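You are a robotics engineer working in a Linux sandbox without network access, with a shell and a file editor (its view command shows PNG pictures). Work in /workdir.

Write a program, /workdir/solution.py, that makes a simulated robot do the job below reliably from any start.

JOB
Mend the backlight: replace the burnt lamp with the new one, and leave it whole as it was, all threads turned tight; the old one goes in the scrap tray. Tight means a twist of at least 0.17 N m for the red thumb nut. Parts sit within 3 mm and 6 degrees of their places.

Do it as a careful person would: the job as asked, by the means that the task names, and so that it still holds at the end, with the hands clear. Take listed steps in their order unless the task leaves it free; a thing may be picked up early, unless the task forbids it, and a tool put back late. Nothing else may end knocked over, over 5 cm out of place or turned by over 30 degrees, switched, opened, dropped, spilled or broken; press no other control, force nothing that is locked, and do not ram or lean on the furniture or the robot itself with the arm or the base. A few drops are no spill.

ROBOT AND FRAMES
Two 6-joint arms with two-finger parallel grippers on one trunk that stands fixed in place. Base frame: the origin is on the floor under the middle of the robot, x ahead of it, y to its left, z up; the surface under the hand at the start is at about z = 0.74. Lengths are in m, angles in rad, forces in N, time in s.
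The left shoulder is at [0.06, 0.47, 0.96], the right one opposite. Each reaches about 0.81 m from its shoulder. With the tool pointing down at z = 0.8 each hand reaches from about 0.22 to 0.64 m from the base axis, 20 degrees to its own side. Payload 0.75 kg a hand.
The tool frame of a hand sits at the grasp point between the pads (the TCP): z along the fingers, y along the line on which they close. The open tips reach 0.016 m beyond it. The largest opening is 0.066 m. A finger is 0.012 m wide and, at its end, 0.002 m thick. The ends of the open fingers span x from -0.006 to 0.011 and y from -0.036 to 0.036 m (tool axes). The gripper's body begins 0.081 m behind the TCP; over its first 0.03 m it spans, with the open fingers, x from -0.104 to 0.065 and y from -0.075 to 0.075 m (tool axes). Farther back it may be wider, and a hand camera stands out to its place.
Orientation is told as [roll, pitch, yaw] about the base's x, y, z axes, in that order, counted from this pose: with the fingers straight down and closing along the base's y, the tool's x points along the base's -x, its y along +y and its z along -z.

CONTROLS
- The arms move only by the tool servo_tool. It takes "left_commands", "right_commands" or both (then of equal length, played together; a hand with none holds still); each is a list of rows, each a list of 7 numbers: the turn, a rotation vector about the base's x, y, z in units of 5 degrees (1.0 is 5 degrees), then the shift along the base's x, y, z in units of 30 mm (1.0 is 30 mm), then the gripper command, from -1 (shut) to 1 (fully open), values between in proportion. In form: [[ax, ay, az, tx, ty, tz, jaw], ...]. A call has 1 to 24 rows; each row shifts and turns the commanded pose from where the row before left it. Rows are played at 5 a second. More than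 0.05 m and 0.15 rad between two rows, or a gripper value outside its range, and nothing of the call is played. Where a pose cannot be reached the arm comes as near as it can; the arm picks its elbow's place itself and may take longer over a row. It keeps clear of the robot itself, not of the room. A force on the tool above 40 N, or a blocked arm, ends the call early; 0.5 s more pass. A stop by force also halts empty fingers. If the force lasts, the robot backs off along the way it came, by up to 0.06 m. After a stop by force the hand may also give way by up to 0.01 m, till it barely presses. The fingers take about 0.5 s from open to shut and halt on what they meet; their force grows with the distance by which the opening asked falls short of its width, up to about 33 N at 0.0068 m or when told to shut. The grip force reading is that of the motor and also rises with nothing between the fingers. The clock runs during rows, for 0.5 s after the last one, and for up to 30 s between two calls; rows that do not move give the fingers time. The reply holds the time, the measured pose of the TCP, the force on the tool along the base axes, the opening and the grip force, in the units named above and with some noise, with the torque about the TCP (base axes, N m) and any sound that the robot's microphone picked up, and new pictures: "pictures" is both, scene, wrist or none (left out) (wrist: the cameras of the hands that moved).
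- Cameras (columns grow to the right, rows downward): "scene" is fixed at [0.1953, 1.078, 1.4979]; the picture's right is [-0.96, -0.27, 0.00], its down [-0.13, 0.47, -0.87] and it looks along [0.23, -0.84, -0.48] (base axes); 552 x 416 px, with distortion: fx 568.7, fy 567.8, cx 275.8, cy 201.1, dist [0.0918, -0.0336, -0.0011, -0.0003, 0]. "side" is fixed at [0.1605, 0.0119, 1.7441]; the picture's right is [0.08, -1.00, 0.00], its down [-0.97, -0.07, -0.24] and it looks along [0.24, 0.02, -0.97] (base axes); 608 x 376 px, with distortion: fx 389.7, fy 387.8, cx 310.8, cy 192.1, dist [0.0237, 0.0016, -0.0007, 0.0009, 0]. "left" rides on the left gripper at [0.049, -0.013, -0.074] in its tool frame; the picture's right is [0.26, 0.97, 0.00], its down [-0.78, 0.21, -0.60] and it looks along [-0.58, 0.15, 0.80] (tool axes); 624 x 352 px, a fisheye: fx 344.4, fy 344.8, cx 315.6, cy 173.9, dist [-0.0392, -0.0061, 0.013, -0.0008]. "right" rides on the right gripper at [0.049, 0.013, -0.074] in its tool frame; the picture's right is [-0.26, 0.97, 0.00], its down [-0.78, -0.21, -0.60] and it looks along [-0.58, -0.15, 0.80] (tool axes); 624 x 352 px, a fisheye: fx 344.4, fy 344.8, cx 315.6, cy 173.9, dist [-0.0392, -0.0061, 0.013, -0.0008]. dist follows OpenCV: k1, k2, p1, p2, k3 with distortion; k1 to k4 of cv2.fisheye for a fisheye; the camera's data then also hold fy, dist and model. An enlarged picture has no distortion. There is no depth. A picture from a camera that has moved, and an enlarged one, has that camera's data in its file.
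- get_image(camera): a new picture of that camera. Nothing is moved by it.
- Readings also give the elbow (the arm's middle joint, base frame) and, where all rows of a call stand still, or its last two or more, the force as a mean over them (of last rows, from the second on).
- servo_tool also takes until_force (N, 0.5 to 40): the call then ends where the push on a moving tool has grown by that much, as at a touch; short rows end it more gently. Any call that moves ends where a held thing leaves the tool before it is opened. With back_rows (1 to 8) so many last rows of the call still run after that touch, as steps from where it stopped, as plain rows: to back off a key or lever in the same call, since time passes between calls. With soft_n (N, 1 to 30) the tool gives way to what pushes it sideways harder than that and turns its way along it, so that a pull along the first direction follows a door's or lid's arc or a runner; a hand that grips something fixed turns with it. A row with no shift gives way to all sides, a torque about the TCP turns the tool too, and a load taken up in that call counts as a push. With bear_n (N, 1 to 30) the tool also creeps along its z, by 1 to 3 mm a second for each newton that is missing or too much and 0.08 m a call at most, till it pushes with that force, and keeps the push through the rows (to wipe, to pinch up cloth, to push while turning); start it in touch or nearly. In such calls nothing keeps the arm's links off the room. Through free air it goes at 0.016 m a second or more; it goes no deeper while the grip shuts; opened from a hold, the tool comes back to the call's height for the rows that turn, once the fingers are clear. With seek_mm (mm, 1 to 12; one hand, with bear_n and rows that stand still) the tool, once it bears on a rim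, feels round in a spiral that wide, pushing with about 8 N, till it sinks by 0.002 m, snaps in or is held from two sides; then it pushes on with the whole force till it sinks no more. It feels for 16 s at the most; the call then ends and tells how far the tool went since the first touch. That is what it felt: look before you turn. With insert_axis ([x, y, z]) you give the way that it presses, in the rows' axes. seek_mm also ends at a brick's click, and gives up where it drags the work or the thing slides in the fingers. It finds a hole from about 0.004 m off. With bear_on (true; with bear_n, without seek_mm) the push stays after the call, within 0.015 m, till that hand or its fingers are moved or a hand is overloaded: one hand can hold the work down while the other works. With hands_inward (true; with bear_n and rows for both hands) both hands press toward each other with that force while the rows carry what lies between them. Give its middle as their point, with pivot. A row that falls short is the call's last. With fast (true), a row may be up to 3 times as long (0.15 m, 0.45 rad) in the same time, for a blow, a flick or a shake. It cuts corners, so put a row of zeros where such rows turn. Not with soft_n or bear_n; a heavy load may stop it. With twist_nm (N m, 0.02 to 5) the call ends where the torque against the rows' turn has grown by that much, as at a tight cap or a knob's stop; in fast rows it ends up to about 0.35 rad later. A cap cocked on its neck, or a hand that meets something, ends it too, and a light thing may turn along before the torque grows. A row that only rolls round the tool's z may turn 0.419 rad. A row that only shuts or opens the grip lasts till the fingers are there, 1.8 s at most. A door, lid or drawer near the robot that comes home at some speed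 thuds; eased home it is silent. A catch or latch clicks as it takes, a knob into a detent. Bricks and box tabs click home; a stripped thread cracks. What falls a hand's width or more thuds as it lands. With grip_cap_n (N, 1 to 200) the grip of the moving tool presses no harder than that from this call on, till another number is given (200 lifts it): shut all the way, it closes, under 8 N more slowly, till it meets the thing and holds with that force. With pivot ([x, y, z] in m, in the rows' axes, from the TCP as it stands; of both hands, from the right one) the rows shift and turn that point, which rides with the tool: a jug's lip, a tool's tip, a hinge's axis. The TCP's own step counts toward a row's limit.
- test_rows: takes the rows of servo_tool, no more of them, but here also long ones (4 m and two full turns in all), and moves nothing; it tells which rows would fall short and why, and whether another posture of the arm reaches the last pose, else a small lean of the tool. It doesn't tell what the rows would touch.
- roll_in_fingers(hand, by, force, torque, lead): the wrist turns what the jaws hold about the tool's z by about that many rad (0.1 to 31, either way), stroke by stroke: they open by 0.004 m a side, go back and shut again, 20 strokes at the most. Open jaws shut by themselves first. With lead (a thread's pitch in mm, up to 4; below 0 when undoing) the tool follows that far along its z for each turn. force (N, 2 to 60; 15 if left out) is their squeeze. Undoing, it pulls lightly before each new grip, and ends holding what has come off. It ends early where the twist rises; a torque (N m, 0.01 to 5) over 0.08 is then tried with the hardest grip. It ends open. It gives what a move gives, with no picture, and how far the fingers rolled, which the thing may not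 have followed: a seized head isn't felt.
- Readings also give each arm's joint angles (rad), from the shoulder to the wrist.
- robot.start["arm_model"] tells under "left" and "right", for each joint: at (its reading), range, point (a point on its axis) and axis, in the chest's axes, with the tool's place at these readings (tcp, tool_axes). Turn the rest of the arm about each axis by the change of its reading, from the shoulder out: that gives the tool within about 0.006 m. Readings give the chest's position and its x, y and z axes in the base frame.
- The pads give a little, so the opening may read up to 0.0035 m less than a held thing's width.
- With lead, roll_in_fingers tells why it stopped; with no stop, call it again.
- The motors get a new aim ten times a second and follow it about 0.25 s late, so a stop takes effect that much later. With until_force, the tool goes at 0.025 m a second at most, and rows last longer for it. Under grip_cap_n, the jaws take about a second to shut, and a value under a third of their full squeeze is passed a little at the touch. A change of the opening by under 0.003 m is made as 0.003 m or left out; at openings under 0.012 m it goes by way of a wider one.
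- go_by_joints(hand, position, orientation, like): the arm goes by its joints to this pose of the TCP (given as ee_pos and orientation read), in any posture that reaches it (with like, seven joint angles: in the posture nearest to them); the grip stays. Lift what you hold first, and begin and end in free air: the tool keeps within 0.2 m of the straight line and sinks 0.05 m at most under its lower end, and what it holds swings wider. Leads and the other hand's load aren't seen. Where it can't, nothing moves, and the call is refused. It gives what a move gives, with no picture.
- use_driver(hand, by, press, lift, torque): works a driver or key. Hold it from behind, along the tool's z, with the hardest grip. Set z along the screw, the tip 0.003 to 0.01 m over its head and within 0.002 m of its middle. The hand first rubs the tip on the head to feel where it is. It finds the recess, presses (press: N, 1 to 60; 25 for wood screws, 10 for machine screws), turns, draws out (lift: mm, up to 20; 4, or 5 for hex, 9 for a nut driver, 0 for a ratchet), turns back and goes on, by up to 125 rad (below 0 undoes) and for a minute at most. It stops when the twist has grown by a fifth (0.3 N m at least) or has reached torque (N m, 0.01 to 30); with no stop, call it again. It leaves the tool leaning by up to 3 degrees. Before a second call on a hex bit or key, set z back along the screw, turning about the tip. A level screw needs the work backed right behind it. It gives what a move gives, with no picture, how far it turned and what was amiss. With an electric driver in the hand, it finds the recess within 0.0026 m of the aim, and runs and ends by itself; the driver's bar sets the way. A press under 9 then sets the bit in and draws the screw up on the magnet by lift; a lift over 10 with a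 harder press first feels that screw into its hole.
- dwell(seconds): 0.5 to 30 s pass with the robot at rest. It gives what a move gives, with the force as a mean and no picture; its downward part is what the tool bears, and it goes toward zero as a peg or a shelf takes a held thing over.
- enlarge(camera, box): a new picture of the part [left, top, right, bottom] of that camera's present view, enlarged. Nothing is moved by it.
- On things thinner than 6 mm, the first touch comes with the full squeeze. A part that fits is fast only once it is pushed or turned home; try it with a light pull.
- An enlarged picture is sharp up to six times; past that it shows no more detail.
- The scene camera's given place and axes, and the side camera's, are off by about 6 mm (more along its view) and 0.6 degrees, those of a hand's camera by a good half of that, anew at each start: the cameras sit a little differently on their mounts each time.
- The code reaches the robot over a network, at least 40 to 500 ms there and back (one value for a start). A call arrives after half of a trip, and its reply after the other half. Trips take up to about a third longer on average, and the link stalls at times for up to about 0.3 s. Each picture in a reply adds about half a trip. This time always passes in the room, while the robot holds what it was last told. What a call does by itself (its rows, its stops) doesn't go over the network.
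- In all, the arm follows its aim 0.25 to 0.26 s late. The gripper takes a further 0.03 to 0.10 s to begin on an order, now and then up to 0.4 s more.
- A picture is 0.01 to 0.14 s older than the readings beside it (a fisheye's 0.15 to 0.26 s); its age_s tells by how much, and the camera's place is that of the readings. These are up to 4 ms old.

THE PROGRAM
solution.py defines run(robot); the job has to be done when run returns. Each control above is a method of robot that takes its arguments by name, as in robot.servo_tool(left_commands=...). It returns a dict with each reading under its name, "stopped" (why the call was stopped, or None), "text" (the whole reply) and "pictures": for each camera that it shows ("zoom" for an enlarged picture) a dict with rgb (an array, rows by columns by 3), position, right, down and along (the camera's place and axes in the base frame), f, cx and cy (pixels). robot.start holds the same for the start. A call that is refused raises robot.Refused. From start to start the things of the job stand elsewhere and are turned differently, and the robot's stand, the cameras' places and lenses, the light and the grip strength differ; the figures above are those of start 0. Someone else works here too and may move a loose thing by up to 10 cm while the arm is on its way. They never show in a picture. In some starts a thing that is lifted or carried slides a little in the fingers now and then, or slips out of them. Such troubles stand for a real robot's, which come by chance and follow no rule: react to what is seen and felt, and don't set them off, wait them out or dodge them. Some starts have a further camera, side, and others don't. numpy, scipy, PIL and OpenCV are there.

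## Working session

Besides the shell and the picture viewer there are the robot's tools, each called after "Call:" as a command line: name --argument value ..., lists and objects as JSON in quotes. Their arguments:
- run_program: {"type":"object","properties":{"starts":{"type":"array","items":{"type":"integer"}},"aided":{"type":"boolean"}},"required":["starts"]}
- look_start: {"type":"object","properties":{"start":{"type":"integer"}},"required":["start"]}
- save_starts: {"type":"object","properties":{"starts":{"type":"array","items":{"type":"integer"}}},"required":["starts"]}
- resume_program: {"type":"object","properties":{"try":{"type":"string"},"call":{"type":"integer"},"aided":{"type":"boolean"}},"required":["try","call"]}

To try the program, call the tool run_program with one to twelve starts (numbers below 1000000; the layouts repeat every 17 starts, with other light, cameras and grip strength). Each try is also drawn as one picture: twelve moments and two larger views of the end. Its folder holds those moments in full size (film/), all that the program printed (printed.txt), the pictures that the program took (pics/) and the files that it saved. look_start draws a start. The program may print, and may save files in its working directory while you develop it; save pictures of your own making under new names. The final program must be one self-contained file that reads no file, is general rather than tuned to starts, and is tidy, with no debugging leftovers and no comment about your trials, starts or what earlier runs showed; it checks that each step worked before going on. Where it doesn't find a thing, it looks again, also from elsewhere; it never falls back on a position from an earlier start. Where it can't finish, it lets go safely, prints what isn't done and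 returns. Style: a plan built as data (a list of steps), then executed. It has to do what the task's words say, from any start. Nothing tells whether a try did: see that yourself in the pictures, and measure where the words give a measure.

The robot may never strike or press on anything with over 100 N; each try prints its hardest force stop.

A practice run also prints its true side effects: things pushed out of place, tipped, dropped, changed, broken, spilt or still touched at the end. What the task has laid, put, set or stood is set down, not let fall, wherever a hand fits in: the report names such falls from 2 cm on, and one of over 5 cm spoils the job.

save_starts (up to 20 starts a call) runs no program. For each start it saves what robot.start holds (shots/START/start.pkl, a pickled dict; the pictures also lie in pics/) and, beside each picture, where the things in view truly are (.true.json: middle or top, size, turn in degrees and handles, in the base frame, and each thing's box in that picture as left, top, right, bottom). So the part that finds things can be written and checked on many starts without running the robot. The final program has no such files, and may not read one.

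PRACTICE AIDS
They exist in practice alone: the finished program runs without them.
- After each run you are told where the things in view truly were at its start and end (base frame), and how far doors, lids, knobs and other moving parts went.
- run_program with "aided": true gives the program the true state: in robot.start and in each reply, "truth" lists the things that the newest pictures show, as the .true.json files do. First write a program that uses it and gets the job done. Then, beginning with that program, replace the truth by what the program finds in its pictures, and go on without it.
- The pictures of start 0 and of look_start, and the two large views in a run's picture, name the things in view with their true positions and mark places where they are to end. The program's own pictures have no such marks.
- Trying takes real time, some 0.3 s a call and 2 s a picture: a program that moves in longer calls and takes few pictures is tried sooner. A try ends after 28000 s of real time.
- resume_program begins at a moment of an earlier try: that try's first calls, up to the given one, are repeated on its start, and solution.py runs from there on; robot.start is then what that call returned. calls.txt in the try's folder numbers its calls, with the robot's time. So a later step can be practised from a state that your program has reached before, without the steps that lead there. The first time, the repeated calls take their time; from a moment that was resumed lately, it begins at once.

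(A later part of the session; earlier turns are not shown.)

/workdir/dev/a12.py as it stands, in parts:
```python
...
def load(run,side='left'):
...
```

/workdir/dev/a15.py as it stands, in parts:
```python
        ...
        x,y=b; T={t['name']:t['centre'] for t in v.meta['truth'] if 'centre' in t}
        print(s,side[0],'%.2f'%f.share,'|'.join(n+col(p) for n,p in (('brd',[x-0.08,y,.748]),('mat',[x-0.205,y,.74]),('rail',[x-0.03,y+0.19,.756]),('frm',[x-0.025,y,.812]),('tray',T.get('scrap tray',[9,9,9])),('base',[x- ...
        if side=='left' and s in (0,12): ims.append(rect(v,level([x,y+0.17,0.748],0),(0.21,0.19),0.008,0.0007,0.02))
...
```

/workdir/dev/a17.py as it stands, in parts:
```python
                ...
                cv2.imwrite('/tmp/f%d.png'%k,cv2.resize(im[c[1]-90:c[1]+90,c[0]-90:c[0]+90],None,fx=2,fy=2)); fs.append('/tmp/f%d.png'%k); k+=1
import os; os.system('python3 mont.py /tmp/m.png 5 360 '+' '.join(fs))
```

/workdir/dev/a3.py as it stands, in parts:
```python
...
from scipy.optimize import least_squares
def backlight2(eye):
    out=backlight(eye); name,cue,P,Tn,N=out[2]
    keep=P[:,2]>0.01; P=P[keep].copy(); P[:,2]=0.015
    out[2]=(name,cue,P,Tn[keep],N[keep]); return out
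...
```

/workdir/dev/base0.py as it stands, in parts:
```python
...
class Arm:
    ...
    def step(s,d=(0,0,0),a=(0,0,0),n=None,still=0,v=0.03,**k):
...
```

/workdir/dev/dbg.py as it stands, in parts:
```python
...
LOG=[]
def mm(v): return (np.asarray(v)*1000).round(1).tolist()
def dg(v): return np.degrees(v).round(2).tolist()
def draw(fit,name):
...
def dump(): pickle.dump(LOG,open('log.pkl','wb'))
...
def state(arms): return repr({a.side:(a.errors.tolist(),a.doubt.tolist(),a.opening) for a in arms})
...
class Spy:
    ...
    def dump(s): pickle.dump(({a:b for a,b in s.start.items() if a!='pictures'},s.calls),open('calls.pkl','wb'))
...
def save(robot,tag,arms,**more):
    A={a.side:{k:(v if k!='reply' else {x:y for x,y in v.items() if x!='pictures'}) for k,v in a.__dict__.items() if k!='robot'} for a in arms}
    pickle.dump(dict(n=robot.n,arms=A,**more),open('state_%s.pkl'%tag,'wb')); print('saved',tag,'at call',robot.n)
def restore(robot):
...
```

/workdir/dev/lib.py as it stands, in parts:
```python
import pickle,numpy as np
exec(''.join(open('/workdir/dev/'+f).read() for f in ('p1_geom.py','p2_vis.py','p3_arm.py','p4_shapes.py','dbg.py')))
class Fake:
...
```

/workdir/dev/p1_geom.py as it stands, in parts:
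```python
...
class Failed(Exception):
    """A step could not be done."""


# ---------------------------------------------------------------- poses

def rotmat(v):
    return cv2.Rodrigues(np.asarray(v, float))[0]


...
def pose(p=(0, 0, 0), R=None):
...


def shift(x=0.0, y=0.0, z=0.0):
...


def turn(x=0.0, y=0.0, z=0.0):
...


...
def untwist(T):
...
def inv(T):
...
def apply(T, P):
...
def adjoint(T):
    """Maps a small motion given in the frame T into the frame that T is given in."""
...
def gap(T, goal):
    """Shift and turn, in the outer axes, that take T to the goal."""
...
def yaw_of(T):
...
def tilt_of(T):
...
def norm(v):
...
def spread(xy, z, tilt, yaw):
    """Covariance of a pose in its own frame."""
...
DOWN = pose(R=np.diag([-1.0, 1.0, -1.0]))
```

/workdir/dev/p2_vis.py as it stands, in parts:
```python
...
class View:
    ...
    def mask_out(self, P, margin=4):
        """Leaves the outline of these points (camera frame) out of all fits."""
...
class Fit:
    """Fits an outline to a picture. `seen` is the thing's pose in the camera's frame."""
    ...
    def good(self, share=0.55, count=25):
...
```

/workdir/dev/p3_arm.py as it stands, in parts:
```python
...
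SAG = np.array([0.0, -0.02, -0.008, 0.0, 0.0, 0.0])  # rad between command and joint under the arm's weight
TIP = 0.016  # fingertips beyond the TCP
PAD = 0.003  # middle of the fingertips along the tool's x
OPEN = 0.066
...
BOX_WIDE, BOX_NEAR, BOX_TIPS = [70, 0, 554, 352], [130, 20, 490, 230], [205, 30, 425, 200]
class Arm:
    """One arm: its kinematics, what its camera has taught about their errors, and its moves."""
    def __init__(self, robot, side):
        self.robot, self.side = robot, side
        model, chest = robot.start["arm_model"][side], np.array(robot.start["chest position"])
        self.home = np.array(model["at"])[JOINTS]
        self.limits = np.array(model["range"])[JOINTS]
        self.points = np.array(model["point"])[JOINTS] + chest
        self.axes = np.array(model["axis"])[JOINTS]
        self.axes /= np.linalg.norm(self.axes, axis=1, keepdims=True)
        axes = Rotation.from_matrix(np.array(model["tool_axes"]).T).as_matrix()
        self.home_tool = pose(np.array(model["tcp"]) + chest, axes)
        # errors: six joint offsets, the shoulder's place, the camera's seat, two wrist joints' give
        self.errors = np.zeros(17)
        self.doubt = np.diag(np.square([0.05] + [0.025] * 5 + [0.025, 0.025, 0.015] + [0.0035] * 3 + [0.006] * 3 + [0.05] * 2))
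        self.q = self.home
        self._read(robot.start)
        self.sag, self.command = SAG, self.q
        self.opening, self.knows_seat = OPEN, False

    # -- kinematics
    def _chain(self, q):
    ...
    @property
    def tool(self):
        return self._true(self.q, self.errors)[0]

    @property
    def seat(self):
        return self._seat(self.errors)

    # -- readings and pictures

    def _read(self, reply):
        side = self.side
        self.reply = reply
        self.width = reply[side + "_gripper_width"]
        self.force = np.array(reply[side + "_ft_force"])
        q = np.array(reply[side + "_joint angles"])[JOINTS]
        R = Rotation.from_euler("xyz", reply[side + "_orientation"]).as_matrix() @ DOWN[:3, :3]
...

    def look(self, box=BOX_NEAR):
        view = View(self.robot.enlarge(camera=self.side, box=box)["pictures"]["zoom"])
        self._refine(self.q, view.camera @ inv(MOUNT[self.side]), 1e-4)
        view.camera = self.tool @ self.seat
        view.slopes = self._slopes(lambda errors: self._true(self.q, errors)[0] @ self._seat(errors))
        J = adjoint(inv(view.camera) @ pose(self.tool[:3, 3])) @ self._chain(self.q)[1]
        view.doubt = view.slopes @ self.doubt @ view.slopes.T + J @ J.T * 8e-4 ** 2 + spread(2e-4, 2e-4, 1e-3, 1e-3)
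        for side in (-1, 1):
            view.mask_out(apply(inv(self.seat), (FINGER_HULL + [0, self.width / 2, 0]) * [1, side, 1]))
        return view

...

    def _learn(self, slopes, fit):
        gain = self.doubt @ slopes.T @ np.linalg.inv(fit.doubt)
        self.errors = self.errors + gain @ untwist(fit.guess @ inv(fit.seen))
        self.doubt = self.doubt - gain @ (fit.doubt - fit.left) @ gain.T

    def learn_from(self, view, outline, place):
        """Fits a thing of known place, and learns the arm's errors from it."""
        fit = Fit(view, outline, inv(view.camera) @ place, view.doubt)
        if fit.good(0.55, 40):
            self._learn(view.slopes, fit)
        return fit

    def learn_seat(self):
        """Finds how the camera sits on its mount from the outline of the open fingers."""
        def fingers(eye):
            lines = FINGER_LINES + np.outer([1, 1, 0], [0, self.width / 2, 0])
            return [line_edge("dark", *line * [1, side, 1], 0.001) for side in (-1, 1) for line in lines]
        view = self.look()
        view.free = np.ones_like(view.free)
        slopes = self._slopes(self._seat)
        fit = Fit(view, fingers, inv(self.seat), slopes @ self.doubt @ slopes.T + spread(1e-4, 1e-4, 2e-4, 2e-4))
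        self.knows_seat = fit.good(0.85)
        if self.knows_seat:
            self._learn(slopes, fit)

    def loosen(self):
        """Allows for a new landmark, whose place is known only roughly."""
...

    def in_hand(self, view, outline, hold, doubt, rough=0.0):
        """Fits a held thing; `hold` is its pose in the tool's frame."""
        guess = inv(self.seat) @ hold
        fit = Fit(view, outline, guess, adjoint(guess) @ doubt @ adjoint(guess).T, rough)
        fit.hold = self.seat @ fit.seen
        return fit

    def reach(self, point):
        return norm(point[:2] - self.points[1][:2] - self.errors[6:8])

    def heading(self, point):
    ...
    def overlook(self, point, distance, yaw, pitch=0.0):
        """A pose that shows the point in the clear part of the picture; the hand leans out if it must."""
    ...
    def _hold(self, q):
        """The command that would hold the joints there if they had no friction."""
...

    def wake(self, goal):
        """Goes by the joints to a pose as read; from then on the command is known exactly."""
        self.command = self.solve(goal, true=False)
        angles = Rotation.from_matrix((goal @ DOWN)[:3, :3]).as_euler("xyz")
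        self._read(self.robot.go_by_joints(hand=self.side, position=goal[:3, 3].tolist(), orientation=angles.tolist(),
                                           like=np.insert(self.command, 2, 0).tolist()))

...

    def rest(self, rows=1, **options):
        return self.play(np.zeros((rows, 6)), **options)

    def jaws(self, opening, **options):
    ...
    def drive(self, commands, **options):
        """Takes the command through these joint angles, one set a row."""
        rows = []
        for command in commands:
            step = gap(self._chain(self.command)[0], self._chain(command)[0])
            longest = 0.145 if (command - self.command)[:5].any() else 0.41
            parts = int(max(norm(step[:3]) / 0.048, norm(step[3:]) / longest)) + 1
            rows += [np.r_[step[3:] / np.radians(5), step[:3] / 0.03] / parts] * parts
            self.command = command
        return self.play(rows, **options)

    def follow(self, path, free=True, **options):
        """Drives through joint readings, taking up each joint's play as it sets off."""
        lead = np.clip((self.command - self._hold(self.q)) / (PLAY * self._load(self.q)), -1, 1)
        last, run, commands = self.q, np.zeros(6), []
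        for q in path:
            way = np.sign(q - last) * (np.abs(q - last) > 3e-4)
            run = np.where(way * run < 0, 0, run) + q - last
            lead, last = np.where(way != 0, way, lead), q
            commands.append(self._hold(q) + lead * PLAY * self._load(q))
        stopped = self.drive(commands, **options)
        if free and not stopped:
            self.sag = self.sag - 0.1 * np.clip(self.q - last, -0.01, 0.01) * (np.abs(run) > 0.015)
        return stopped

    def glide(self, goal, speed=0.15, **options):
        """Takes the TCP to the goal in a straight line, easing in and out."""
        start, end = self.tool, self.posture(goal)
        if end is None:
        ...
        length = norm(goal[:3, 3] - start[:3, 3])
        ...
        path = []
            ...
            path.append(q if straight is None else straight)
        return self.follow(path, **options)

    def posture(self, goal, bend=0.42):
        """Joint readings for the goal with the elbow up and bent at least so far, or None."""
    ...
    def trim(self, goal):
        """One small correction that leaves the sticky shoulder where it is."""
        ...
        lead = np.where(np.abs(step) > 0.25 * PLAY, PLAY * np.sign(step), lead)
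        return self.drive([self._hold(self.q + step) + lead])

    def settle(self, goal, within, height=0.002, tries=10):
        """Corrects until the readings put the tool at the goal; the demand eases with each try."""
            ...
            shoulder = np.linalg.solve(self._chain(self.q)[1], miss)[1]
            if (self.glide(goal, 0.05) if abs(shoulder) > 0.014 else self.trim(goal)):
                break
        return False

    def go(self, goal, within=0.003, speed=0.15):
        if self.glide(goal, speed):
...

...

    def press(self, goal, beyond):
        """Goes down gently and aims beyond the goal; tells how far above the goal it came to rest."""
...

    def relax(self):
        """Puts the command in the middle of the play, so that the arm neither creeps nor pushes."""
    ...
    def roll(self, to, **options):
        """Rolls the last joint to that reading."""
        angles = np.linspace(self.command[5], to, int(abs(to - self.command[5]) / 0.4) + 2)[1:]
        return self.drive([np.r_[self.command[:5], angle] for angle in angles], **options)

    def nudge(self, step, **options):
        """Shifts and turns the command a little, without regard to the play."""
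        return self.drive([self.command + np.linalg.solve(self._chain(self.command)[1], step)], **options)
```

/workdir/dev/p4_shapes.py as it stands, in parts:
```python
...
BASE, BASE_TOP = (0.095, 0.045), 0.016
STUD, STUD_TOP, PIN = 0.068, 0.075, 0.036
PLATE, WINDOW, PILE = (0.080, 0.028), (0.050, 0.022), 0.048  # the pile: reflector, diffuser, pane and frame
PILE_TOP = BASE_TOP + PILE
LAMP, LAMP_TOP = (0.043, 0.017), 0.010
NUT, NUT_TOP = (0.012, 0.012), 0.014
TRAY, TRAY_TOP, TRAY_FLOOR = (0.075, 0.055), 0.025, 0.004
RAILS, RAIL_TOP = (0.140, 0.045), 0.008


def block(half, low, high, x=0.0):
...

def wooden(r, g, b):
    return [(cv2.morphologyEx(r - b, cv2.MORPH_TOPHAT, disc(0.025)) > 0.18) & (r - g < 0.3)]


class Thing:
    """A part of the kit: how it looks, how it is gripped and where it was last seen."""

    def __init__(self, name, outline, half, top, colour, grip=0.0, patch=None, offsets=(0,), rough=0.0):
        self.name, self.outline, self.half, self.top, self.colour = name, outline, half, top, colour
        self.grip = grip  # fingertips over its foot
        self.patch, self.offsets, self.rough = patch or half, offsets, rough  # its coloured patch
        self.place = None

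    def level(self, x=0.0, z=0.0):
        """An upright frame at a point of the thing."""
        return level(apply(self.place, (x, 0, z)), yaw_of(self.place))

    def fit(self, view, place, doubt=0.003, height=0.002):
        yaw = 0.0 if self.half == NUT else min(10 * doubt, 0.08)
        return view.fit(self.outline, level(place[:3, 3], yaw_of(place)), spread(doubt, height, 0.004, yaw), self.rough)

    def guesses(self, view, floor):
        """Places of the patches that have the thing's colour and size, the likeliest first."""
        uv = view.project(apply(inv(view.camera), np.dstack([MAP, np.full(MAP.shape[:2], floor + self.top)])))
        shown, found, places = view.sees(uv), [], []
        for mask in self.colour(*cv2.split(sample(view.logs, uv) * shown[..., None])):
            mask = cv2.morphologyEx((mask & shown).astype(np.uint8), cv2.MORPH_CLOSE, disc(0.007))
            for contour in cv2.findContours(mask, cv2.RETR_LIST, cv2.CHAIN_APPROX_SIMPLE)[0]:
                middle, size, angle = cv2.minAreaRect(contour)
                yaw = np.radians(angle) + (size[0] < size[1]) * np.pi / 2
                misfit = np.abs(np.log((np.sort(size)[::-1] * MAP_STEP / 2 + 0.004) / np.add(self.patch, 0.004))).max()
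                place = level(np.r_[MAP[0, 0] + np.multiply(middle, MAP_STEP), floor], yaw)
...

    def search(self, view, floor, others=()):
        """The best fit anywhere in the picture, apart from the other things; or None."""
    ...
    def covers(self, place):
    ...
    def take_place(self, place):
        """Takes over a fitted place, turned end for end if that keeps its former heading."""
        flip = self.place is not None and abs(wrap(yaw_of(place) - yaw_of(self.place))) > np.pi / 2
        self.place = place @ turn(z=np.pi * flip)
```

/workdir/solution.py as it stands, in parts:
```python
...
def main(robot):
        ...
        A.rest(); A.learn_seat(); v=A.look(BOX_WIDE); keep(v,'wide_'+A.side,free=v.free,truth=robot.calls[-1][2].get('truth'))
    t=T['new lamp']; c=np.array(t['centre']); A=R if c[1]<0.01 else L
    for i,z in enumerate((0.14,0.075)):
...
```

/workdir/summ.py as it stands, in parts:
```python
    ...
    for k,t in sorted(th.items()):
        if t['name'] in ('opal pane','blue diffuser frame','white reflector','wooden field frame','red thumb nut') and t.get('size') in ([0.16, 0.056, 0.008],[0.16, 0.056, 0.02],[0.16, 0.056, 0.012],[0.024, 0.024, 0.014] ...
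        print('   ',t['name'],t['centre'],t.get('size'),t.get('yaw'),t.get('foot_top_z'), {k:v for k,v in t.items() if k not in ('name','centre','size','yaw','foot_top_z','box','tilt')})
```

```bash
cd /workdir && cp dev/p3_arm.py dev/p3_arm.old && python3 - <<'E'
s=open('dev/p3_arm.py').read()
def rep(a,b):
    global s
    assert s.count(a)==1,a
    s=s.replace(a,b)
rep('''        self.sag, self.command = SAG, self.q
        self.opening, self.knows_seat = OPEN, False
''','''        self.sag, self.command, self.opening = SAG, self.q, OPEN
        self.adrift, self.still, self.knows_seat = True, True, False  # adrift: the command is not known exactly
        self.held, self.hold = None, None  # the thing in the fingers, and its pose in the tool's frame
''')
rep('''    def look(self, box=BOX_NEAR):
''','''    def look(self, box=BOX_NEAR):
        if not self.still:
            self.rest()
''')
rep('''    def learn_from(self, view, outline, place):
        """Fits a thing of known place, and learns the arm's errors from it."""
        fit = Fit(view, outline, inv(view.camera) @ place, view.doubt)
        if fit.good(0.55, 40):
            self._learn(view.slopes, fit)
        return fit

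''','')
rep('def _learn(self, slopes, fit):\n','def learn(self, slopes, fit):\n        """Learns the arm\'s errors from how far a fit lies from its guess."""\n')
rep('            self._learn(slopes, fit)','            self.learn(slopes, fit)')
a=s.index('    def in_hand'); b=s.index('    def reach')
s=s[:a]+'''    def in_hand(self, view, doubt):
        """Fits the held thing, takes over its pose in the fingers, and masks it out of the view."""
        thing, guess = self.held, inv(self.seat) @ self.hold
        tilt = min(20 * doubt, 0.06)
        doubt = np.diag(np.square([doubt, 0.0006, doubt, 0.01, tilt, 0.01]))
        fit = Fit(view, thing.outline, guess, adjoint(guess) @ doubt @ adjoint(guess).T, thing.rough)
        if fit.good(0.6):
            self.hold = self.seat @ fit.seen
        view.mask_out(apply(inv(self.seat) @ self.hold, thing.corners()), 6)
        return fit

'''+s[b:]
a=s.index('    def wake'); b=s.index('    def rest')
s=s[:a]+'''    def wake(self, q):
        """Goes by the joints to these readings; from then on the command is known exactly."""
        self.command = self._hold(q)
        goal = self._chain(self.command)[0]
        angles = Rotation.from_matrix((goal @ DOWN)[:3, :3]).as_euler("xyz")
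        self._read(self.robot.go_by_joints(hand=self.side, position=goal[:3, 3].tolist(), orientation=angles.tolist(),
                                           like=np.insert(self.command, 2, 0).tolist()))
        self.adrift, self.still = bool(self.reply["stopped"]), False

    def play(self, rows, **options):
        self.still = not np.any(rows)
        rows = [[float(v) for v in row] + [self.opening / OPEN * 2 - 1] for row in rows]
        for first in range(0, len(rows), 24):
            self._read(self.robot.servo_tool(**{self.side + "_commands": rows[first:first + 24]}, **options))
            if self.reply["stopped"]:
                self.command, self.adrift = self._hold(self.q), True
                raise Stopped("the %s hand was stopped: %s" % (self.side, self.reply["stopped"]))

'''+s[b:]
rep('''        return self.play(np.zeros((rows, 6)), **options)''','''        self.play(np.zeros((rows, 6)), **options)''')
rep('''        return self.play(rows, **options)
''','''        self.play(rows, **options)
''')
rep('''        stopped = self.drive(commands, **options)
        if free and not stopped:
            self.sag = self.sag - 0.1 * np.clip(self.q - last, -0.01, 0.01) * (np.abs(run) > 0.015)
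        return stopped
''','''        self.drive(commands, **options)
        if free:
            self.sag = self.sag - 0.1 * np.clip(self.q - last, -0.01, 0.01) * (np.abs(run) > 0.015)
''')
rep('        return self.follow(path, **options)','        self.follow(path, **options)')
rep('        return self.drive([self._hold(self.q + step) + lead])','        self.drive([self._hold(self.q + step) + lead])')
rep('''            if (self.glide(goal, 0.05) if abs(shoulder) > 0.014 else self.trim(goal)):
                break
''','''            if abs(shoulder) > 0.014:
                self.glide(goal, 0.05)
            else:
                self.trim(goal)
''')
a=s.index('    def go(self'); b=s.index('    def press')
s=s[:a]+'''    def nearest(self, goal):
        """The goal, drawn in toward the shoulder as far as need be."""
        inward = rotmat((0, 0, self.heading(goal[:3, 3])))[:, 0]
        drawn = (pose(-pull * inward) @ goal for pull in np.arange(0, 0.2, 0.005))
        return next((T for T in drawn if self.posture(T, 0.55) is not None), goal)

    def rise(self, height, speed=0.08):
        """Goes straight up to that height, if it is below it."""
        if self.tool[2, 3] < height - 0.004:
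            self.glide(self.nearest(shift(z=height - self.tool[2, 3]) @ self.tool), speed)

    def travel(self, goal, height, speed=0.15):
        """Goes to the goal and keeps above that height on the way."""
        if norm(gap(self.tool, goal)[:2]) > 0.02 or norm(gap(self.tool, goal)[3:]) > 0.3:
            self.rise(height)
            if goal[2, 3] < height - 0.004:
                self.glide(self.nearest(shift(z=height - goal[2, 3]) @ goal), speed)
                speed = 0.08
        self.glide(self.nearest(goal), speed)

    def shove(self, goal):
        """Slides a gripped thing over the board; aims beyond the goal by as much as it lags."""
        self.glide(goal, 0.04, free=False)
        for _ in range(8):
            miss = gap(self.tool, goal) * [1, 1, 0, 0, 0, 1]
            if norm(miss[:2]) < 0.001 and abs(miss[5]) < 0.008:
                break
            self.nudge(np.clip(0.7 * miss, -1, 1) * min(1.0, 0.005 / norm(miss[:2])))

'''+s[b:]
rep('        return self.drive([np.r_[self.command[:5], angle]','        self.drive([np.r_[self.command[:5], angle]')
rep('        return self.drive([self.command + np.linalg','        self.drive([self.command + np.linalg')
rep('self.nudge(np.clip(0.7 * miss, -1, 1) * min(1.0, 0.005 / norm(miss[:2])))','self.nudge(miss * min(0.7, 0.004 / (norm(miss[:2]) + 1e-9)))')
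open('dev/p3_arm.py','w').write(s)

s=open('dev/p1_geom.py').read()
rep('''    """A step could not be done."""
''','''    """A step could not be done."""


class Stopped(Failed):
    """The robot ended a move early."""
''')
open('dev/p1_geom.py','w').write(s)

s=open('dev/p4_shapes.py').read()
a=s.index('class Thing'); b=s.index('    def guesses')
s=s[:a]+'''class Thing:
    """A part of the kit: how it looks, how it is gripped and where it was last seen."""

    def __init__(self, name, outline, colour, half, top, grip=0.003, seat=None, patch=None, offsets=(0,)):
        self.name, self.outline, self.colour, self.half, self.top = name, outline, colour, half, top
        self.grip, self.seat = grip, seat  # the fingertips over its foot; its place on the backlight's base
        self.patch, self.offsets = patch or half, offsets  # its coloured patch, and its middle from there
        self.round = half == NUT
        self.rough = 0.0003 if self.round else 0.0
        self.spins = np.arange(0, 2 * np.pi, np.pi / 6 if self.round else np.pi)
        self.blocks = [(np.eye(4), half, top)]  # what a hand must keep clear of
        self.place, self.mounted, self.lost = None, False, False

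    def level(self):
        return level(self.place[:3, 3], yaw_of(self.place))

    def corners(self):
        return [(x * self.half[0], y * self.half[1], z) for x in (-1, 1) for y in (-1, 1) for z in (0, self.top)]

    def bodies(self, place):
        return [(place @ offset, half, top) for offset, half, top in self.blocks]

    def fit(self, view, place, doubt=0.003, height=0.002):
        yaw = 0.0 if self.round else min(10 * doubt, 0.08)
        return view.fit(self.outline, level(place[:3, 3], yaw_of(place)), spread(doubt, height, 0.004, yaw), self.rough)

'''+s[b:]
rep('''        self.place = place @ turn(z=np.pi * flip)
''','''        self.place, self.lost = place @ turn(z=np.pi * flip), False


def gaps(points, yaw, half, body, body_half):
    """Gaps between a rectangle, put at each of these points, and a body's rectangle."""
    A, B = rotmat((0, 0, yaw))[:2, :2], rotmat((0, 0, yaw_of(body)))[:2, :2]
    axes = np.hstack([A, B])
    return (np.abs((points - body[:2, 3]) @ axes) - np.abs(axes.T @ A) @ half - np.abs(axes.T @ B) @ body_half).max(-1)


def room(thing, points, yaw, bodies):
    """The least gap that the thing, with open fingers round it, would leave to these bodies."""
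    least = np.ones(len(points))
    for body, half, top in bodies:
        least = np.minimum(least, gaps(points, yaw, thing.half, body, half))
        over = min(top - thing.grip, 0.05)
        if over > -0.003:
            hand = 0.008 + 0.3 * over, min(thing.half[1] + SPARE, OPEN / 2) + 0.004 + 0.85 * over
            least = np.minimum(least, gaps(points, yaw, hand, body, half))
    return least
''')
rep('''RAILS, RAIL_TOP = (0.140, 0.045), 0.008
''','''RAILS, RAIL_TOP = (0.140, 0.045), 0.008
SPARE = 0.007  # between an open finger and the part
''')
rep('''def wooden(r, g, b):''','''def dark(r, g, b):
    return [g < g.max() - less for less in (0.6, 0.9, 1.2)]


def wooden(r, g, b):''')
open('dev/p4_shapes.py','w').write(s)
E
cat > dev/p5_job.py <<'E'


# ---------------------------------------------------------------- the job

BOARD = 0.748  # top of the kit's board; both arms are calibrated against it
BOARD_HALF, BOARD_SHIFT = (0.160, 0.340), -0.230  # the board, in the frame of its rails
CRUISE = BOARD + 0.125
FINGERTIPS = DOWN @ shift(-PAD, 0, -TIP)  # the tool, from an upright frame between its fingertips
LOOKOUTS = [(0.43, -0.10), (0.43, 0.22), (0.43, -0.28), (0.43, 0.02), (0.52, 0.12), (0.52, -0.14),
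            (0.43, 0.40), (0.33, 0.10), (0.33, -0.15), (0.52, 0.34)]
STUDIES = [(0.28, 0.0, 0.0), (0.22, -0.8, 0.0), (0.22, 1.4, 0.15), (0.20, 0.3, -0.15)]  # distance, yaw, pitch
THREAD, SWING = 0.0064, 2.8  # how far a nut rises till it is free; the wrist's roll to either side


class Job:
    def __init__(self, robot):
        self.left, self.right = Arm(robot, "left"), Arm(robot, "right")
        self.base = Thing("backlight", whole_outline, brown, BASE, PILE_TOP, 0.024, patch=PLATE)
        self.rails = Thing("rails", rails_outline, wooden, RAILS, RAIL_TOP, patch=(RAILS[0], 0.005), offsets=(-RAILS[1], RAILS[1]))
        self.tray = Thing("scrap tray", tray_outline, yellow, TRAY, TRAY_TOP)
        self.new = Thing("new lamp", new_outline, bright, LAMP, LAMP_TOP, seat=shift(z=BASE_TOP))
        self.burnt = Thing("burnt lamp", burnt_outline, brown, LAMP, LAMP_TOP, seat=shift(z=BASE_TOP))
        self.pile = Thing("pile of frames", pile_outline, brown, PLATE, PILE, 0.005, seat=shift(z=BASE_TOP))
        self.near_nut, self.far_nut = (Thing("thumb nut", nut_outline, red, NUT, NUT_TOP, seat=shift(x, 0, PILE_TOP))
                                       for x in (-STUD, STUD))
        self.base.blocks = [(np.eye(4), BASE, BASE_TOP), (np.eye(4), PLATE, PILE_TOP + THREAD + NUT_TOP)]
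        self.rails.blocks = [(shift(y=y), (RAILS[0], 0.004), RAIL_TOP) for y in self.rails.offsets]
        self.things = [self.base, self.rails, self.tray, self.new, self.burnt, self.pile, self.near_nut, self.far_nut]
        for part in (self.burnt, self.pile, self.near_nut, self.far_nut):
            part.mounted = True
        self.active, self.home, self.work, self.shelf = None, None, None, None
        self.reserved = []  # bodies that stand for places to be kept free

    # -- what lies where

    def loose(self, apart_from=None):
        held = (self.left.held, self.right.held, apart_from)
        return [t for t in self.things if t.place is not None and not (t.mounted or t.lost or t in held)]

    def bodies(self, apart_from=None):
        return [body for thing in self.loose(apart_from) for body in thing.bodies(thing.place)]

    def board(self):
        """An upright frame at the board's middle, its y toward the rails."""
        rails = self.rails.level() @ turn(z=np.pi * (np.cos(yaw_of(self.rails.place)) < 0))
        return level(np.r_[apply(rails, (0, BOARD_SHIFT, 0))[:2], BOARD], yaw_of(rails))

    def spot(self, thing, cost, yaws=(0, np.pi / 4, np.pi / 2, -np.pi / 4), bodies=None, ample=0.025):
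        """The place on the board that best joins room for the thing with a low cost."""
        board, best = self.board(), (np.inf, None)
        grid = np.dstack(np.meshgrid(np.arange(-0.15, 0.071, 0.005), np.arange(-0.33, 0.331, 0.005))).reshape(-1, 2)
        points = grid @ board[:2, :2].T + board[:2, 3]
        bodies = self.bodies(thing) + self.reserved if bodies is None else bodies
        for yaw in yaws:
            margin = (BOARD_HALF - np.abs(grid) - np.abs(rotmat((0, 0, yaw - yaw_of(board)))[:2, :2]) @ thing.half).min(1)
            space = np.minimum(room(thing, points, yaw, bodies), margin + 0.015)
            score = cost(points) - 6 * np.minimum(space, ample) - 20 * np.minimum(space, 0.008)
            if score.min() < best[0]:
                best = score.min(), level(np.r_[points[score.argmin()], BOARD], yaw)
        return best[1]

    @staticmethod
    def strain(arm, points, limit):
        """A cost for points that lie farther from the shoulder than the limit, or too near it."""
        reach = np.linalg.norm(points - arm.points[1][:2] - arm.errors[6:8], axis=1)
        return 8 * np.maximum(reach - limit, 0) + 8 * np.maximum(0.3 - reach, 0)

    def spot_near(self, thing, place, arm):
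        return self.spot(thing, lambda points: np.linalg.norm(points - place[:2, 3], axis=1) / 3 + self.strain(arm, points, 0.53))

    def spot_between(self, thing):
        return self.spot(thing, lambda points: self.strain(self.left, points, 0.555) + self.strain(self.right, points, 0.555))

    # -- looking

    def use(self, arm):
        """Gets the other arm out of the way."""
        other = self.right if arm is self.left else self.left
        if self.active is not arm:
            self.park(other)
            self.active = arm
        if arm.adrift:
            arm.rise(CRUISE + 0.03)
            arm.wake(arm.q)
        return arm

    def park(self, arm):
        side = np.sign(arm.points[1][1])
        goal = shift(0.31, side * 0.30, 1.06) @ DOWN
        if arm.adrift and arm.tool[2, 3] > CRUISE:
            arm.wake(arm.posture(goal))
        else:
            arm.travel(goal, CRUISE, 0.2)

    def nearer(self, point):
        return min((self.left, self.right), key=lambda arm: arm.reach(point))

    def find(self, thing):
        """Looks for the thing from one lookout after another, first from over its last place."""
        points = [np.r_[point, BOARD] for point in LOOKOUTS]
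        if thing.place is not None:
            points.sort(key=lambda point: norm(point - thing.place[:3, 3]))
            points.insert(0, np.r_[thing.place[:2, 3], BOARD])
        elif thing is self.rails:
            points.sort(key=lambda point: abs(point[1] - self.base.place[1, 3] - 0.2))
        for number, point in enumerate(points):
            arm = self.use(self.nearer(point))
            arm.travel(arm.overlook(point, 0.3 if thing.round else 0.42, 0.0), CRUISE, 0.2)
            fit = thing.search(arm.look(BOX_WIDE), BOARD, self.loose(thing))
            if fit is not None and self.confirm(thing, fit.place):
                return
        raise Failed("the %s is nowhere to be seen" % thing.name)

    def confirm(self, thing, place):
        """Takes a closer look at what seems to be the thing."""
        arm = self.use(self.left if thing is self.base else self.nearer(place[:3, 3]))
        distance = 0.36 if thing is self.rails else 0.12 + 1.5 * thing.half[0]
        arm.travel(arm.overlook(place[:3, 3], distance, arm.heading(place[:3, 3])), CRUISE, 0.2)
        if not arm.knows_seat:
            arm.learn_seat()
        view = arm.look(BOX_WIDE)
        fit = thing.fit(view, thing.fit(view, place, 0.012, 0.006).place, 0.002)
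        if fit.good(0.7):
            thing.take_place(fit.place)
        return fit.good(0.7)

    def sight(self, arm, thing, doubt=0.003, view=None):
        """Fits the thing where it should be; it counts as lost if it is not there."""
        view = view or arm.look()
        fit = thing.fit(view, thing.place, doubt)
        if not fit.good(0.8):
            fit = thing.fit(view, thing.fit(view, thing.place, 0.01, 0.004).place, 0.002)
        if not fit.good(0.65):
            thing.lost = True
            raise Failed("the %s is not where it was" % thing.name)
        thing.take_place(fit.place)
        return view

    def study(self, arm, thing, studies, doubt=0.0):
        """Calibrates the arm by looking at a thing that stands level on the board."""
        self.use(arm)
        thing.place = level(np.r_[thing.place[:2, 3], BOARD], yaw_of(thing.place))
        point = apply(thing.place, (0, 0, thing.top / 2))
        for distance, yaw, pitch in studies:
            goal = arm.overlook(point, distance, arm.heading(point) + yaw, pitch)
            if goal is not None:
                arm.travel(goal, CRUISE + 0.02)
                if not arm.knows_seat:
                    arm.learn_seat()
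                view = arm.look()
                fit = view.fit(thing.outline, thing.place, spread(doubt, 0, 0, 5 * doubt))
                if not fit.good(0.65, 40):
                    thing.lost = True
                    arm.loosen()
                    raise Failed("the %s is not where it was" % thing.name)
                arm.learn(view.slopes, fit)

    # -- gripping and carrying

    def tool_for(self, arm, thing, place, hold, bend=0.55):
        """The tool's pose that puts the held thing there with the least roll of the wrist, or None."""
        goals = [(place @ turn(z=spin) @ inv(hold)) for spin in thing.spins]
        rolls = [(abs(q[5]), n) for n, q in enumerate(arm.posture(goal, bend) for goal in goals) if q is not None]
        return goals[min(rolls)[1]] if rolls else None

    def choose_grip(self, arm, thing, goal=None, leans=(0, 0.09, 0.18, 0.27)):
        """The most upright hold that reaches the thing and the goal, as the tool's pose in the thing's frame."""
        place, bodies = thing.level(), [] if thing.mounted else self.bodies(thing)
        for lean in leans:
            options = []
            for spin in thing.spins:
                grip = turn(z=spin) @ shift(z=thing.grip + 0.006 * lean) @ turn(y=-lean) @ FINGERTIPS
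                q = arm.posture(place @ grip, 0.85)
                if q is not None and (goal is None or self.tool_for(arm, thing, goal, inv(grip), 0.85) is not None):
                    space = room(thing, place[None, :2, 3], yaw_of(place) + spin, bodies)[0]
                    options.append((abs(q[5]) - 150 * min(space, 0.015), spin, grip))
            if options:
                return min(options)[2]
        return None

    def headroom(self, arm, goal):
        """A height for the TCP that clears all things near its way to the goal."""
        way = np.linspace(arm.tool[:2, 3], goal[:2, 3], 20)
        tops = [top for body, half, top in self.bodies() if gaps(way, 0, (0, 0), body, half).min() < 0.1]
        return BOARD + max(tops, default=0) + 0.042

    def locate(self, arm, thing, doubt):
        if thing.mounted:
            self.sight(arm, self.base, doubt)
            thing.place = self.base.place @ thing.seat
        else:
            self.sight(arm, thing, doubt)

    def grip(self, arm, thing, grip):
        """Comes down on the thing in two stages, looking at it from each, and shuts the fingers."""
        self.use(arm)
        over = thing.top - thing.grip + (NUT_TOP if thing is self.base else 0)
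        arm.travel(shift(z=over + 0.055) @ thing.level() @ grip, CRUISE)
        self.locate(arm, thing, 0.005)
        arm.jaws(2 * (thing.half[1] + SPARE))
        arm.glide(arm.nearest(shift(z=min(over, PILE) + 0.012) @ thing.level() @ grip), 0.06)
        self.locate(arm, thing, 0.002)
        goal = thing.level() @ grip
        arm.settle(arm.nearest(shift(z=arm.tool[2, 3] - goal[2, 3]) @ goal), 0.002, 0.01, 5)
        arm.glide(goal, 0.04)
        arm.settle(goal, 0.001, tries=6)
        self.shut(arm, thing, grip)

    def shut(self, arm, thing, grip):
        arm.relax()
        arm.jaws(0.0)
        if abs(arm.width - 2 * min(thing.half[1], PLATE[1]) + 0.001) > 0.004:
            raise Failed("the fingers missed the %s" % thing.name)
        along = (inv(arm.tool) @ thing.place)[:3, 3] - inv(grip)[:3, 3]
        arm.held, arm.hold = thing, pose(along * [1, 0, 1]) @ inv(grip)

    def lift(self, arm, height):
        arm.glide(arm.nearest(shift(z=height) @ arm.tool), 0.025)
        arm.held.mounted = False
        self.check_hold(arm)

    def check_hold(self, arm, box=BOX_WIDE):
        """Sees that the thing is still in the fingers, and how it sits there."""
        view = arm.look(box)
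        if arm.width < 2 * arm.held.half[1] - 0.006 or not arm.in_hand(view, 0.003).good(0.5):
            raise Failed("the %s has slipped" % arm.held.name)
        return view

    def release(self, arm):
        thing = arm.held
        thing.place, arm.held = arm.tool @ arm.hold, None
        arm.relax()
        arm.jaws(2 * (thing.half[1] + SPARE))
        arm.glide(arm.nearest(shift(z=thing.top + 0.045) @ arm.tool), 0.05)

    def carry(self, arm, place, height):
        """Takes the held thing to that height over the place."""
        goal = self.tool_for(arm, arm.held, place, arm.hold)
        if goal is None:
            raise Failed("the %s hand cannot take the %s there" % (arm.side, arm.held.name))
        arm.travel(shift(z=height) @ goal, self.headroom(arm, goal), 0.1)

    def set_down(self, arm, place):
        thing = arm.held
        self.carry(arm, place, 0.015)
        self.check_hold(arm)
        if arm.press(self.tool_for(arm, thing, place, arm.hold, 0.42), 0.004) > 0.009:
            self.reserved.append((place, thing.half, thing.top))
            raise Failed("something lies under the %s" % thing.name)
        self.release(arm)
        self.sight(arm, thing)

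    def bring(self, thing, place, arm):
        """Has this arm pick the thing up for the place; the other hands it over where it must."""
        if self.choose_grip(arm, thing, place) is None:
            other, between = self.right if arm is self.left else self.left, self.spot_between(thing)
            self.pick(other, thing, between)
            self.set_down(other, between)
        self.pick(arm, thing, place)

    def pick(self, arm, thing, goal):
        grip = self.choose_grip(arm, thing, goal)
        if grip is None:
            raise Failed("the %s is out of reach" % thing.name)
        self.grip(arm, thing, grip)
        self.lift(arm, 0.07 if thing is self.pile and thing.mounted else 0.015)

    # -- the steps

    def find_backlight(self):
        for arm in (self.left, self.right):
            self.park(arm)
        if self.base.place is None:
            self.find(self.base)
        self.base.place = self.base.place @ turn(z=np.pi * (self.base.place[1, 0] > 0))

    def calibrate(self):
        self.study(self.left, self.base, STUDIES)
        self.study(self.right, self.base, STUDIES[:2])

    def find_the_rest(self):
        for thing in (self.tray, self.new, self.rails):
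            if thing.place is None:
                self.find(thing)
                if thing is self.tray and self.nearer(thing.place[:3, 3]) is self.right:
                    self.study(self.right, self.tray, STUDIES[1:3], 0.01)

    def lay_out(self):
        """Chooses where the backlight is worked on and where its frames rest meanwhile."""
        self.home, yaw = self.base.level(), yaw_of(self.base.place)
        ends = [self.home[:2, 0] * x for x in (-STUD, STUD)]
        fixed = [body for thing in (self.rails, self.tray) for body in thing.bodies(thing.place)]
        self.work = self.spot(self.base, lambda points: np.linalg.norm(points - self.home[:2, 3], axis=1) / 2 + sum(
            self.strain(self.left, points + end, 0.52) for end in ends), [yaw], fixed, 0.015)
        self.reserved = self.base.bodies(self.work)
        rails, far = self.board() @ shift(y=-BOARD_SHIFT, z=RAIL_TOP), np.arange(-0.11, 0.101, 0.005)
        places = [rails @ shift(x, y) @ turn(z=-np.pi / 2) for x in far for y in (0, 0.008, 0.016)]
        points = np.array([place[:2, 3] for place in places])
        space = room(self.pile, points, yaw_of(places[0]), self.reserved)
        cost = np.linalg.norm(points - self.work[:2, 3], axis=1) + self.strain(self.left, points, 0.52)
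        self.shelf = places[(cost - 6 * np.minimum(space, 0.025)).argmin()]
        self.reserved = self.reserved + self.pile.bodies(self.shelf)

    def lay_lamp_ready(self):
        way = [body for t in (0, 0.33, 0.67) for body in self.base.bodies(pose(t * (self.work - self.home)[:3, 3]) @ self.home)]
        place = self.spot(self.new, lambda points: np.linalg.norm(points - self.work[:2, 3], axis=1) / 3 + self.strain(
            self.left, points, 0.5), bodies=self.bodies(self.new) + self.reserved + way)
        self.bring(self.new, place, self.left)
        self.set_down(self.left, place)

    def slide_backlight(self, goal, within):
        arm = self.left
        for _ in range(4):
            miss = gap(self.base.level(), goal)
            if norm(miss[:2]) < within and abs(miss[5]) < 8 * within:
                return
            grip = self.choose_grip(arm, self.base, goal)
            if grip is None:
                raise Failed("the backlight is out of reach")
            self.grip(arm, self.base, grip)
            arm.shove(shift(z=self.base.place[2, 3] - goal[2, 3]) @ goal @ inv(arm.hold))
            self.release(arm)
            self.sight(arm, self.base, 0.004)
        raise Failed("the backlight does not stay where it is put")

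    def draw_near(self):
        self.slide_backlight(self.work, 0.006)
        self.left.loosen()
        self.study(self.left, self.base, STUDIES[1:])

    def push_back(self):
        self.slide_backlight(self.home, 0.002)

    def nut_height(self, nut, guess):
        """Sights the backlight and the nut on it; tells how far the nut stands over the frame."""
        view = self.sight(self.left, self.base, 0.002)
        fit = nut.fit(view, self.base.place @ nut.seat @ shift(z=guess), 0.0003)
        if not fit.good(0.5):
            raise Failed("the thumb nut is not to be seen on its stud")
        return (inv(self.base.place @ nut.seat) @ fit.place)[2, 3]

    def round_nut(self, nut, height):
        """The tool's pose, as it is rolled now, with its axis on the stud and the fingers round the nut."""
        point = apply(self.base.place @ nut.seat, (0, 0, height + nut.grip + TIP))
        return level(point, yaw_of(self.left.tool @ DOWN)) @ DOWN

    def straddle(self, nut, roll):
        arm, point = self.use(self.left), apply(self.base.place @ nut.seat, (0, 0, 0.055))
        arm.travel(level(point, arm.heading(point) + roll) @ DOWN, CRUISE)
        arm.jaws(2 * (NUT[1] + SPARE))
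        height = self.nut_height(nut, THREAD / 2)
        arm.settle(self.round_nut(nut, height + 0.02), 0.0015, 0.004)
        arm.glide(self.round_nut(nut, height), 0.04)
        return self.nut_height(nut, height)

    def stroke(self, nut, height, roll):
        """Turns the nut by one swing of the wrist and swings back; tells the nut's new height."""
        arm = self.left
        arm.settle(self.round_nut(nut, height), 0.001)
        arm.jaws(0.0)
        arm.roll(roll)
        arm.jaws(2 * (NUT[1] + SPARE))
        arm.roll(-roll)
        return self.nut_height(nut, height + 0.0003 * roll)

    def take_off_nut(self, nut):
        arm = self.left
        if nut.mounted:
            height = self.straddle(nut, -SWING)
            for _ in range(16):
                height, before = self.stroke(nut, height, SWING), height
                if before > THREAD - 0.0006:
                    break
            else:
                raise Failed("the thumb nut does not come off")
            nut.place = level(apply(self.base.place @ nut.seat, (0, 0, height)), yaw_of(arm.tool @ DOWN))
            grip = shift(z=nut.grip) @ FINGERTIPS
            arm.settle(nut.place @ grip, 0.0008)
            self.shut(arm, nut, grip)
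            self.lift(arm, 0.015)
            self.set_down(arm, self.spot_near(nut, nut.place, arm))

    def take_off_pile(self):
        if self.pile.mounted:
            self.pile.place = self.base.place @ self.pile.seat
            self.pick(self.left, self.pile, self.shelf)
            self.base.outline, self.base.colour, self.base.patch, self.base.top = base_edges, dark, BASE, BASE_TOP
            self.set_down(self.left, self.shelf)

    def scrap_lamp(self):
        if self.burnt.mounted:
            self.burnt.place = self.base.place @ self.burnt.seat
        arm, floor = self.nearer(self.tray.place[:3, 3]), shift(z=TRAY_FLOOR)
        self.bring(self.burnt, self.tray.level() @ floor, arm)
        self.carry(arm, self.tray.level(), 0.07)
        self.sight(arm, self.tray, 0.005, self.check_hold(arm))
        self.set_down(arm, self.tray.level() @ floor)
        if not self.tray.covers(self.burnt.place):
            raise Failed("the burnt lamp is not in the tray")

    def clear_hands(self):
        for arm in (self.left, self.right):
            arm.jaws(OPEN)
            self.park(arm)

    # -- troubles

    def let_go(self):
        """Sets down what a hand holds, frees the hands and lifts them."""
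        for arm in (self.left, self.right):
            thing = arm.held
            if thing is not None and arm.width < 2 * min(thing.half[1], PLATE[1]) - 0.006:
                thing.place, thing.lost, thing.mounted, arm.held = arm.tool @ arm.hold, True, False, None
            elif thing is self.base or thing is not None and thing.mounted:
                self.release(arm)
            elif thing is not None:
                self.use(arm)
                self.set_down(arm, self.shelf if thing is self.pile else self.spot_near(thing, arm.tool, arm))
            if arm.tool[2, 3] < CRUISE:
                arm.jaws(min(arm.width + 2 * SPARE, OPEN))
                arm.rise(CRUISE, 0.05)
            arm.jaws(OPEN)

    def recover(self):
        self.let_go()
        for thing in self.things:
            if thing.lost:
                self.find(thing)

    def attempt(self, what, step, names):
        """Does a step; after a trouble it puts things in order and tries the step again."""
        for number in range(6):
            try:
                if number:
                    self.recover()
                step(self, *(getattr(self, name) for name in names))
                return True
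            except (Failed, self.left.robot.Refused) as trouble:
                print("%s: %s" % (what, trouble))
        return False


PLAN = [
    ("find the backlight", Job.find_backlight),
    ("calibrate the arms", Job.calibrate),
    ("find the other things", Job.find_the_rest),
    ("lay out the work", Job.lay_out),
    ("lay the new lamp ready", Job.lay_lamp_ready),
    ("draw the backlight within easy reach", Job.draw_near),
    ("take off the near thumb nut", Job.take_off_nut, "near_nut"),
    ("take off the far thumb nut", Job.take_off_nut, "far_nut"),
    ("lift the frames off the studs", Job.take_off_pile),
    ("put the burnt lamp in the scrap tray", Job.scrap_lamp),
    ("clear the hands", Job.clear_hands),
]


def run(robot):
    job = Job(robot)
    for number, (what, step, *names) in enumerate(PLAN):
        if not job.attempt(what, step, names):
            job.attempt("let go", Job.let_go, ())
            print("Not done:", "; ".join(entry[0] for entry in PLAN[number:]))
            return
    print("The backlight is mended.")
E
cat > dev/dbg2.py <<'E'

# ---- development harness
import traceback,base64,sys
STATE=None; STOP_AT=None; VERBOSE=1; TRIES=3
FITS=[]
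_Fit_init=Fit.__init__
def _fi(s,view,outline,*a,**k):
    _Fit_init(s,view,outline,*a,**k); FITS.append(s); del FITS[:-6]
Fit.__init__=_fi
def P(T): return '(%.1f %.1f %.1f|%.1f t%.1f)'%(*(T[:3,3]*1000),np.degrees(yaw_of(T)),np.degrees(tilt_of(T)))
_sight=Job.sight
def _s(s,arm,thing,*a,**k):
    try: return _sight(s,arm,thing,*a,**k)
    finally:
        if VERBOSE>1 or FITS[-1].share<0.8: print('   #%d sight'%arm.robot.n,arm.side[0],thing.name,P(thing.place),round(FITS[-1].share,2),FITS[-1].count)
        if FITS[-1].share<0.8: draw(FITS[-1],'low_%d'%arm.robot.n)
Job.sight=_s
_ih=Arm.in_hand
def _i(s,view,doubt):
    h=s.hold; f=_ih(s,view,doubt)
    if VERBOSE>1 or f.share<0.7 or norm(untwist(inv(h)@s.hold)[:3])>0.0015: print('   #%d in hand'%s.robot.n,s.held.name,mm(untwist(inv(h)@s.hold)[:3]),dg(untwist(inv(h)@s.hold)[3:]),round(f.share,2),f.count,'w',s.width)
    if f.share<0.7: draw(f,'hand_%d'%s.robot.n)
    return f
Arm.in_hand=_i
_look=Arm.look
def _l(s,*a,**k):
    v=_look(s,*a,**k); LOG.append(dict(name='pics/%03d_zoom'%s.robot.n,n=s.robot.n,side=s.side,f=v.f,c=v.centre,camera=v.camera,doubt=v.doubt,seat=s.seat,width=s.width,hold=s.hold,held=s.held and s.held.name)); return v
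Arm.look=_l
def pack(job):
    names={id(t):k for k,t in job.__dict__.items() if isinstance(t,(Thing,Arm))}
    def conv(v):
        if id(v) in names: return ('@obj',names[id(v)])
        if callable(v): return ('@fn',v.__name__)
        if isinstance(v,dict) and 'pictures' in v: return {x:y for x,y in v.items() if x not in('pictures','truth')}
        return v
    S={k:{a:conv(b) for a,b in t.__dict__.items() if a!='robot'} for k,t in job.__dict__.items() if isinstance(t,(Thing,Arm))}
    S['job']={a:conv(b) for a,b in job.__dict__.items() if a not in S and a!='things'}
    return S
def unpack(job,S):
    def conv(v):
        if isinstance(v,tuple) and len(v)==2 and isinstance(v[0],str): return getattr(job,v[1]) if v[0]=='@obj' else globals()[v[1]]
        return v
    for k,d in S.items():
        o=job if k=='job' else getattr(job,k)
        for a,b in d.items():
            if isinstance(o,Thing) and a in ('grip','spins','blocks','rough'): continue
            setattr(o,a,conv(b))
def truth(robot,*names):
    for c in robot.calls[::-1]:
        if c[2].get('truth'): return [(t['name'][:9],t['centre'],t.get('yaw'),t.get('tilt')) for t in c[2]['truth'] if 'centre' in t and any(n in t['name'] for n in names)]
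def snap(job,tag,step):
    pickle.dump(dict(n=job.left.robot.n,step=step,S=pack(job)),open('state_%s.pkl'%tag,'wb'))
def run(robot):
    first=0
    if STATE:
        D=pickle.loads(base64.b64decode(STATE)); start=dict(robot.start); robot=Spy(robot,D['n']); 
        if 'arm_model' not in robot.start: robot.start=dict(start,arm_model=D['model'])
        job=Job(robot); unpack(job,D['S']); first=D['step']
    else: robot=Spy(robot); job=Job(robot)
    try:
        if 'experiment' in globals(): return experiment(job)
        for number,(what,step,*names) in list(enumerate(PLAN))[first:STOP_AT]:
            snap(job,number,number); print('== %d #%d t=%.0f %s'%(number,robot.n,job.left.reply['t'] if not robot.calls else robot.calls[-1][2].get('t',0),what))
            for k in range(TRIES):
                try:
                    if k: job.recover()
                    step(job,*(getattr(job,n) for n in names)); break
                except (Failed,robot.Refused) as e:
                    print('  !! #%d'%robot.n,repr(e)[:300],'at',[(f.name,f.lineno) for f in traceback.extract_tb(sys.exc_info()[2])][1:])
                    if FITS: draw(FITS[-1],'fail_%d'%robot.n)
            else: print('GAVE UP'); job.let_go(); return
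            if step is Job.lay_out: print('   home',P(job.home),'work',P(job.work),'shelf',P(job.shelf),'new',P(job.new.place),'tray',P(job.tray.place),'rails',P(job.rails.place))
        snap(job,'end',number+1); print('done #%d'%robot.n)
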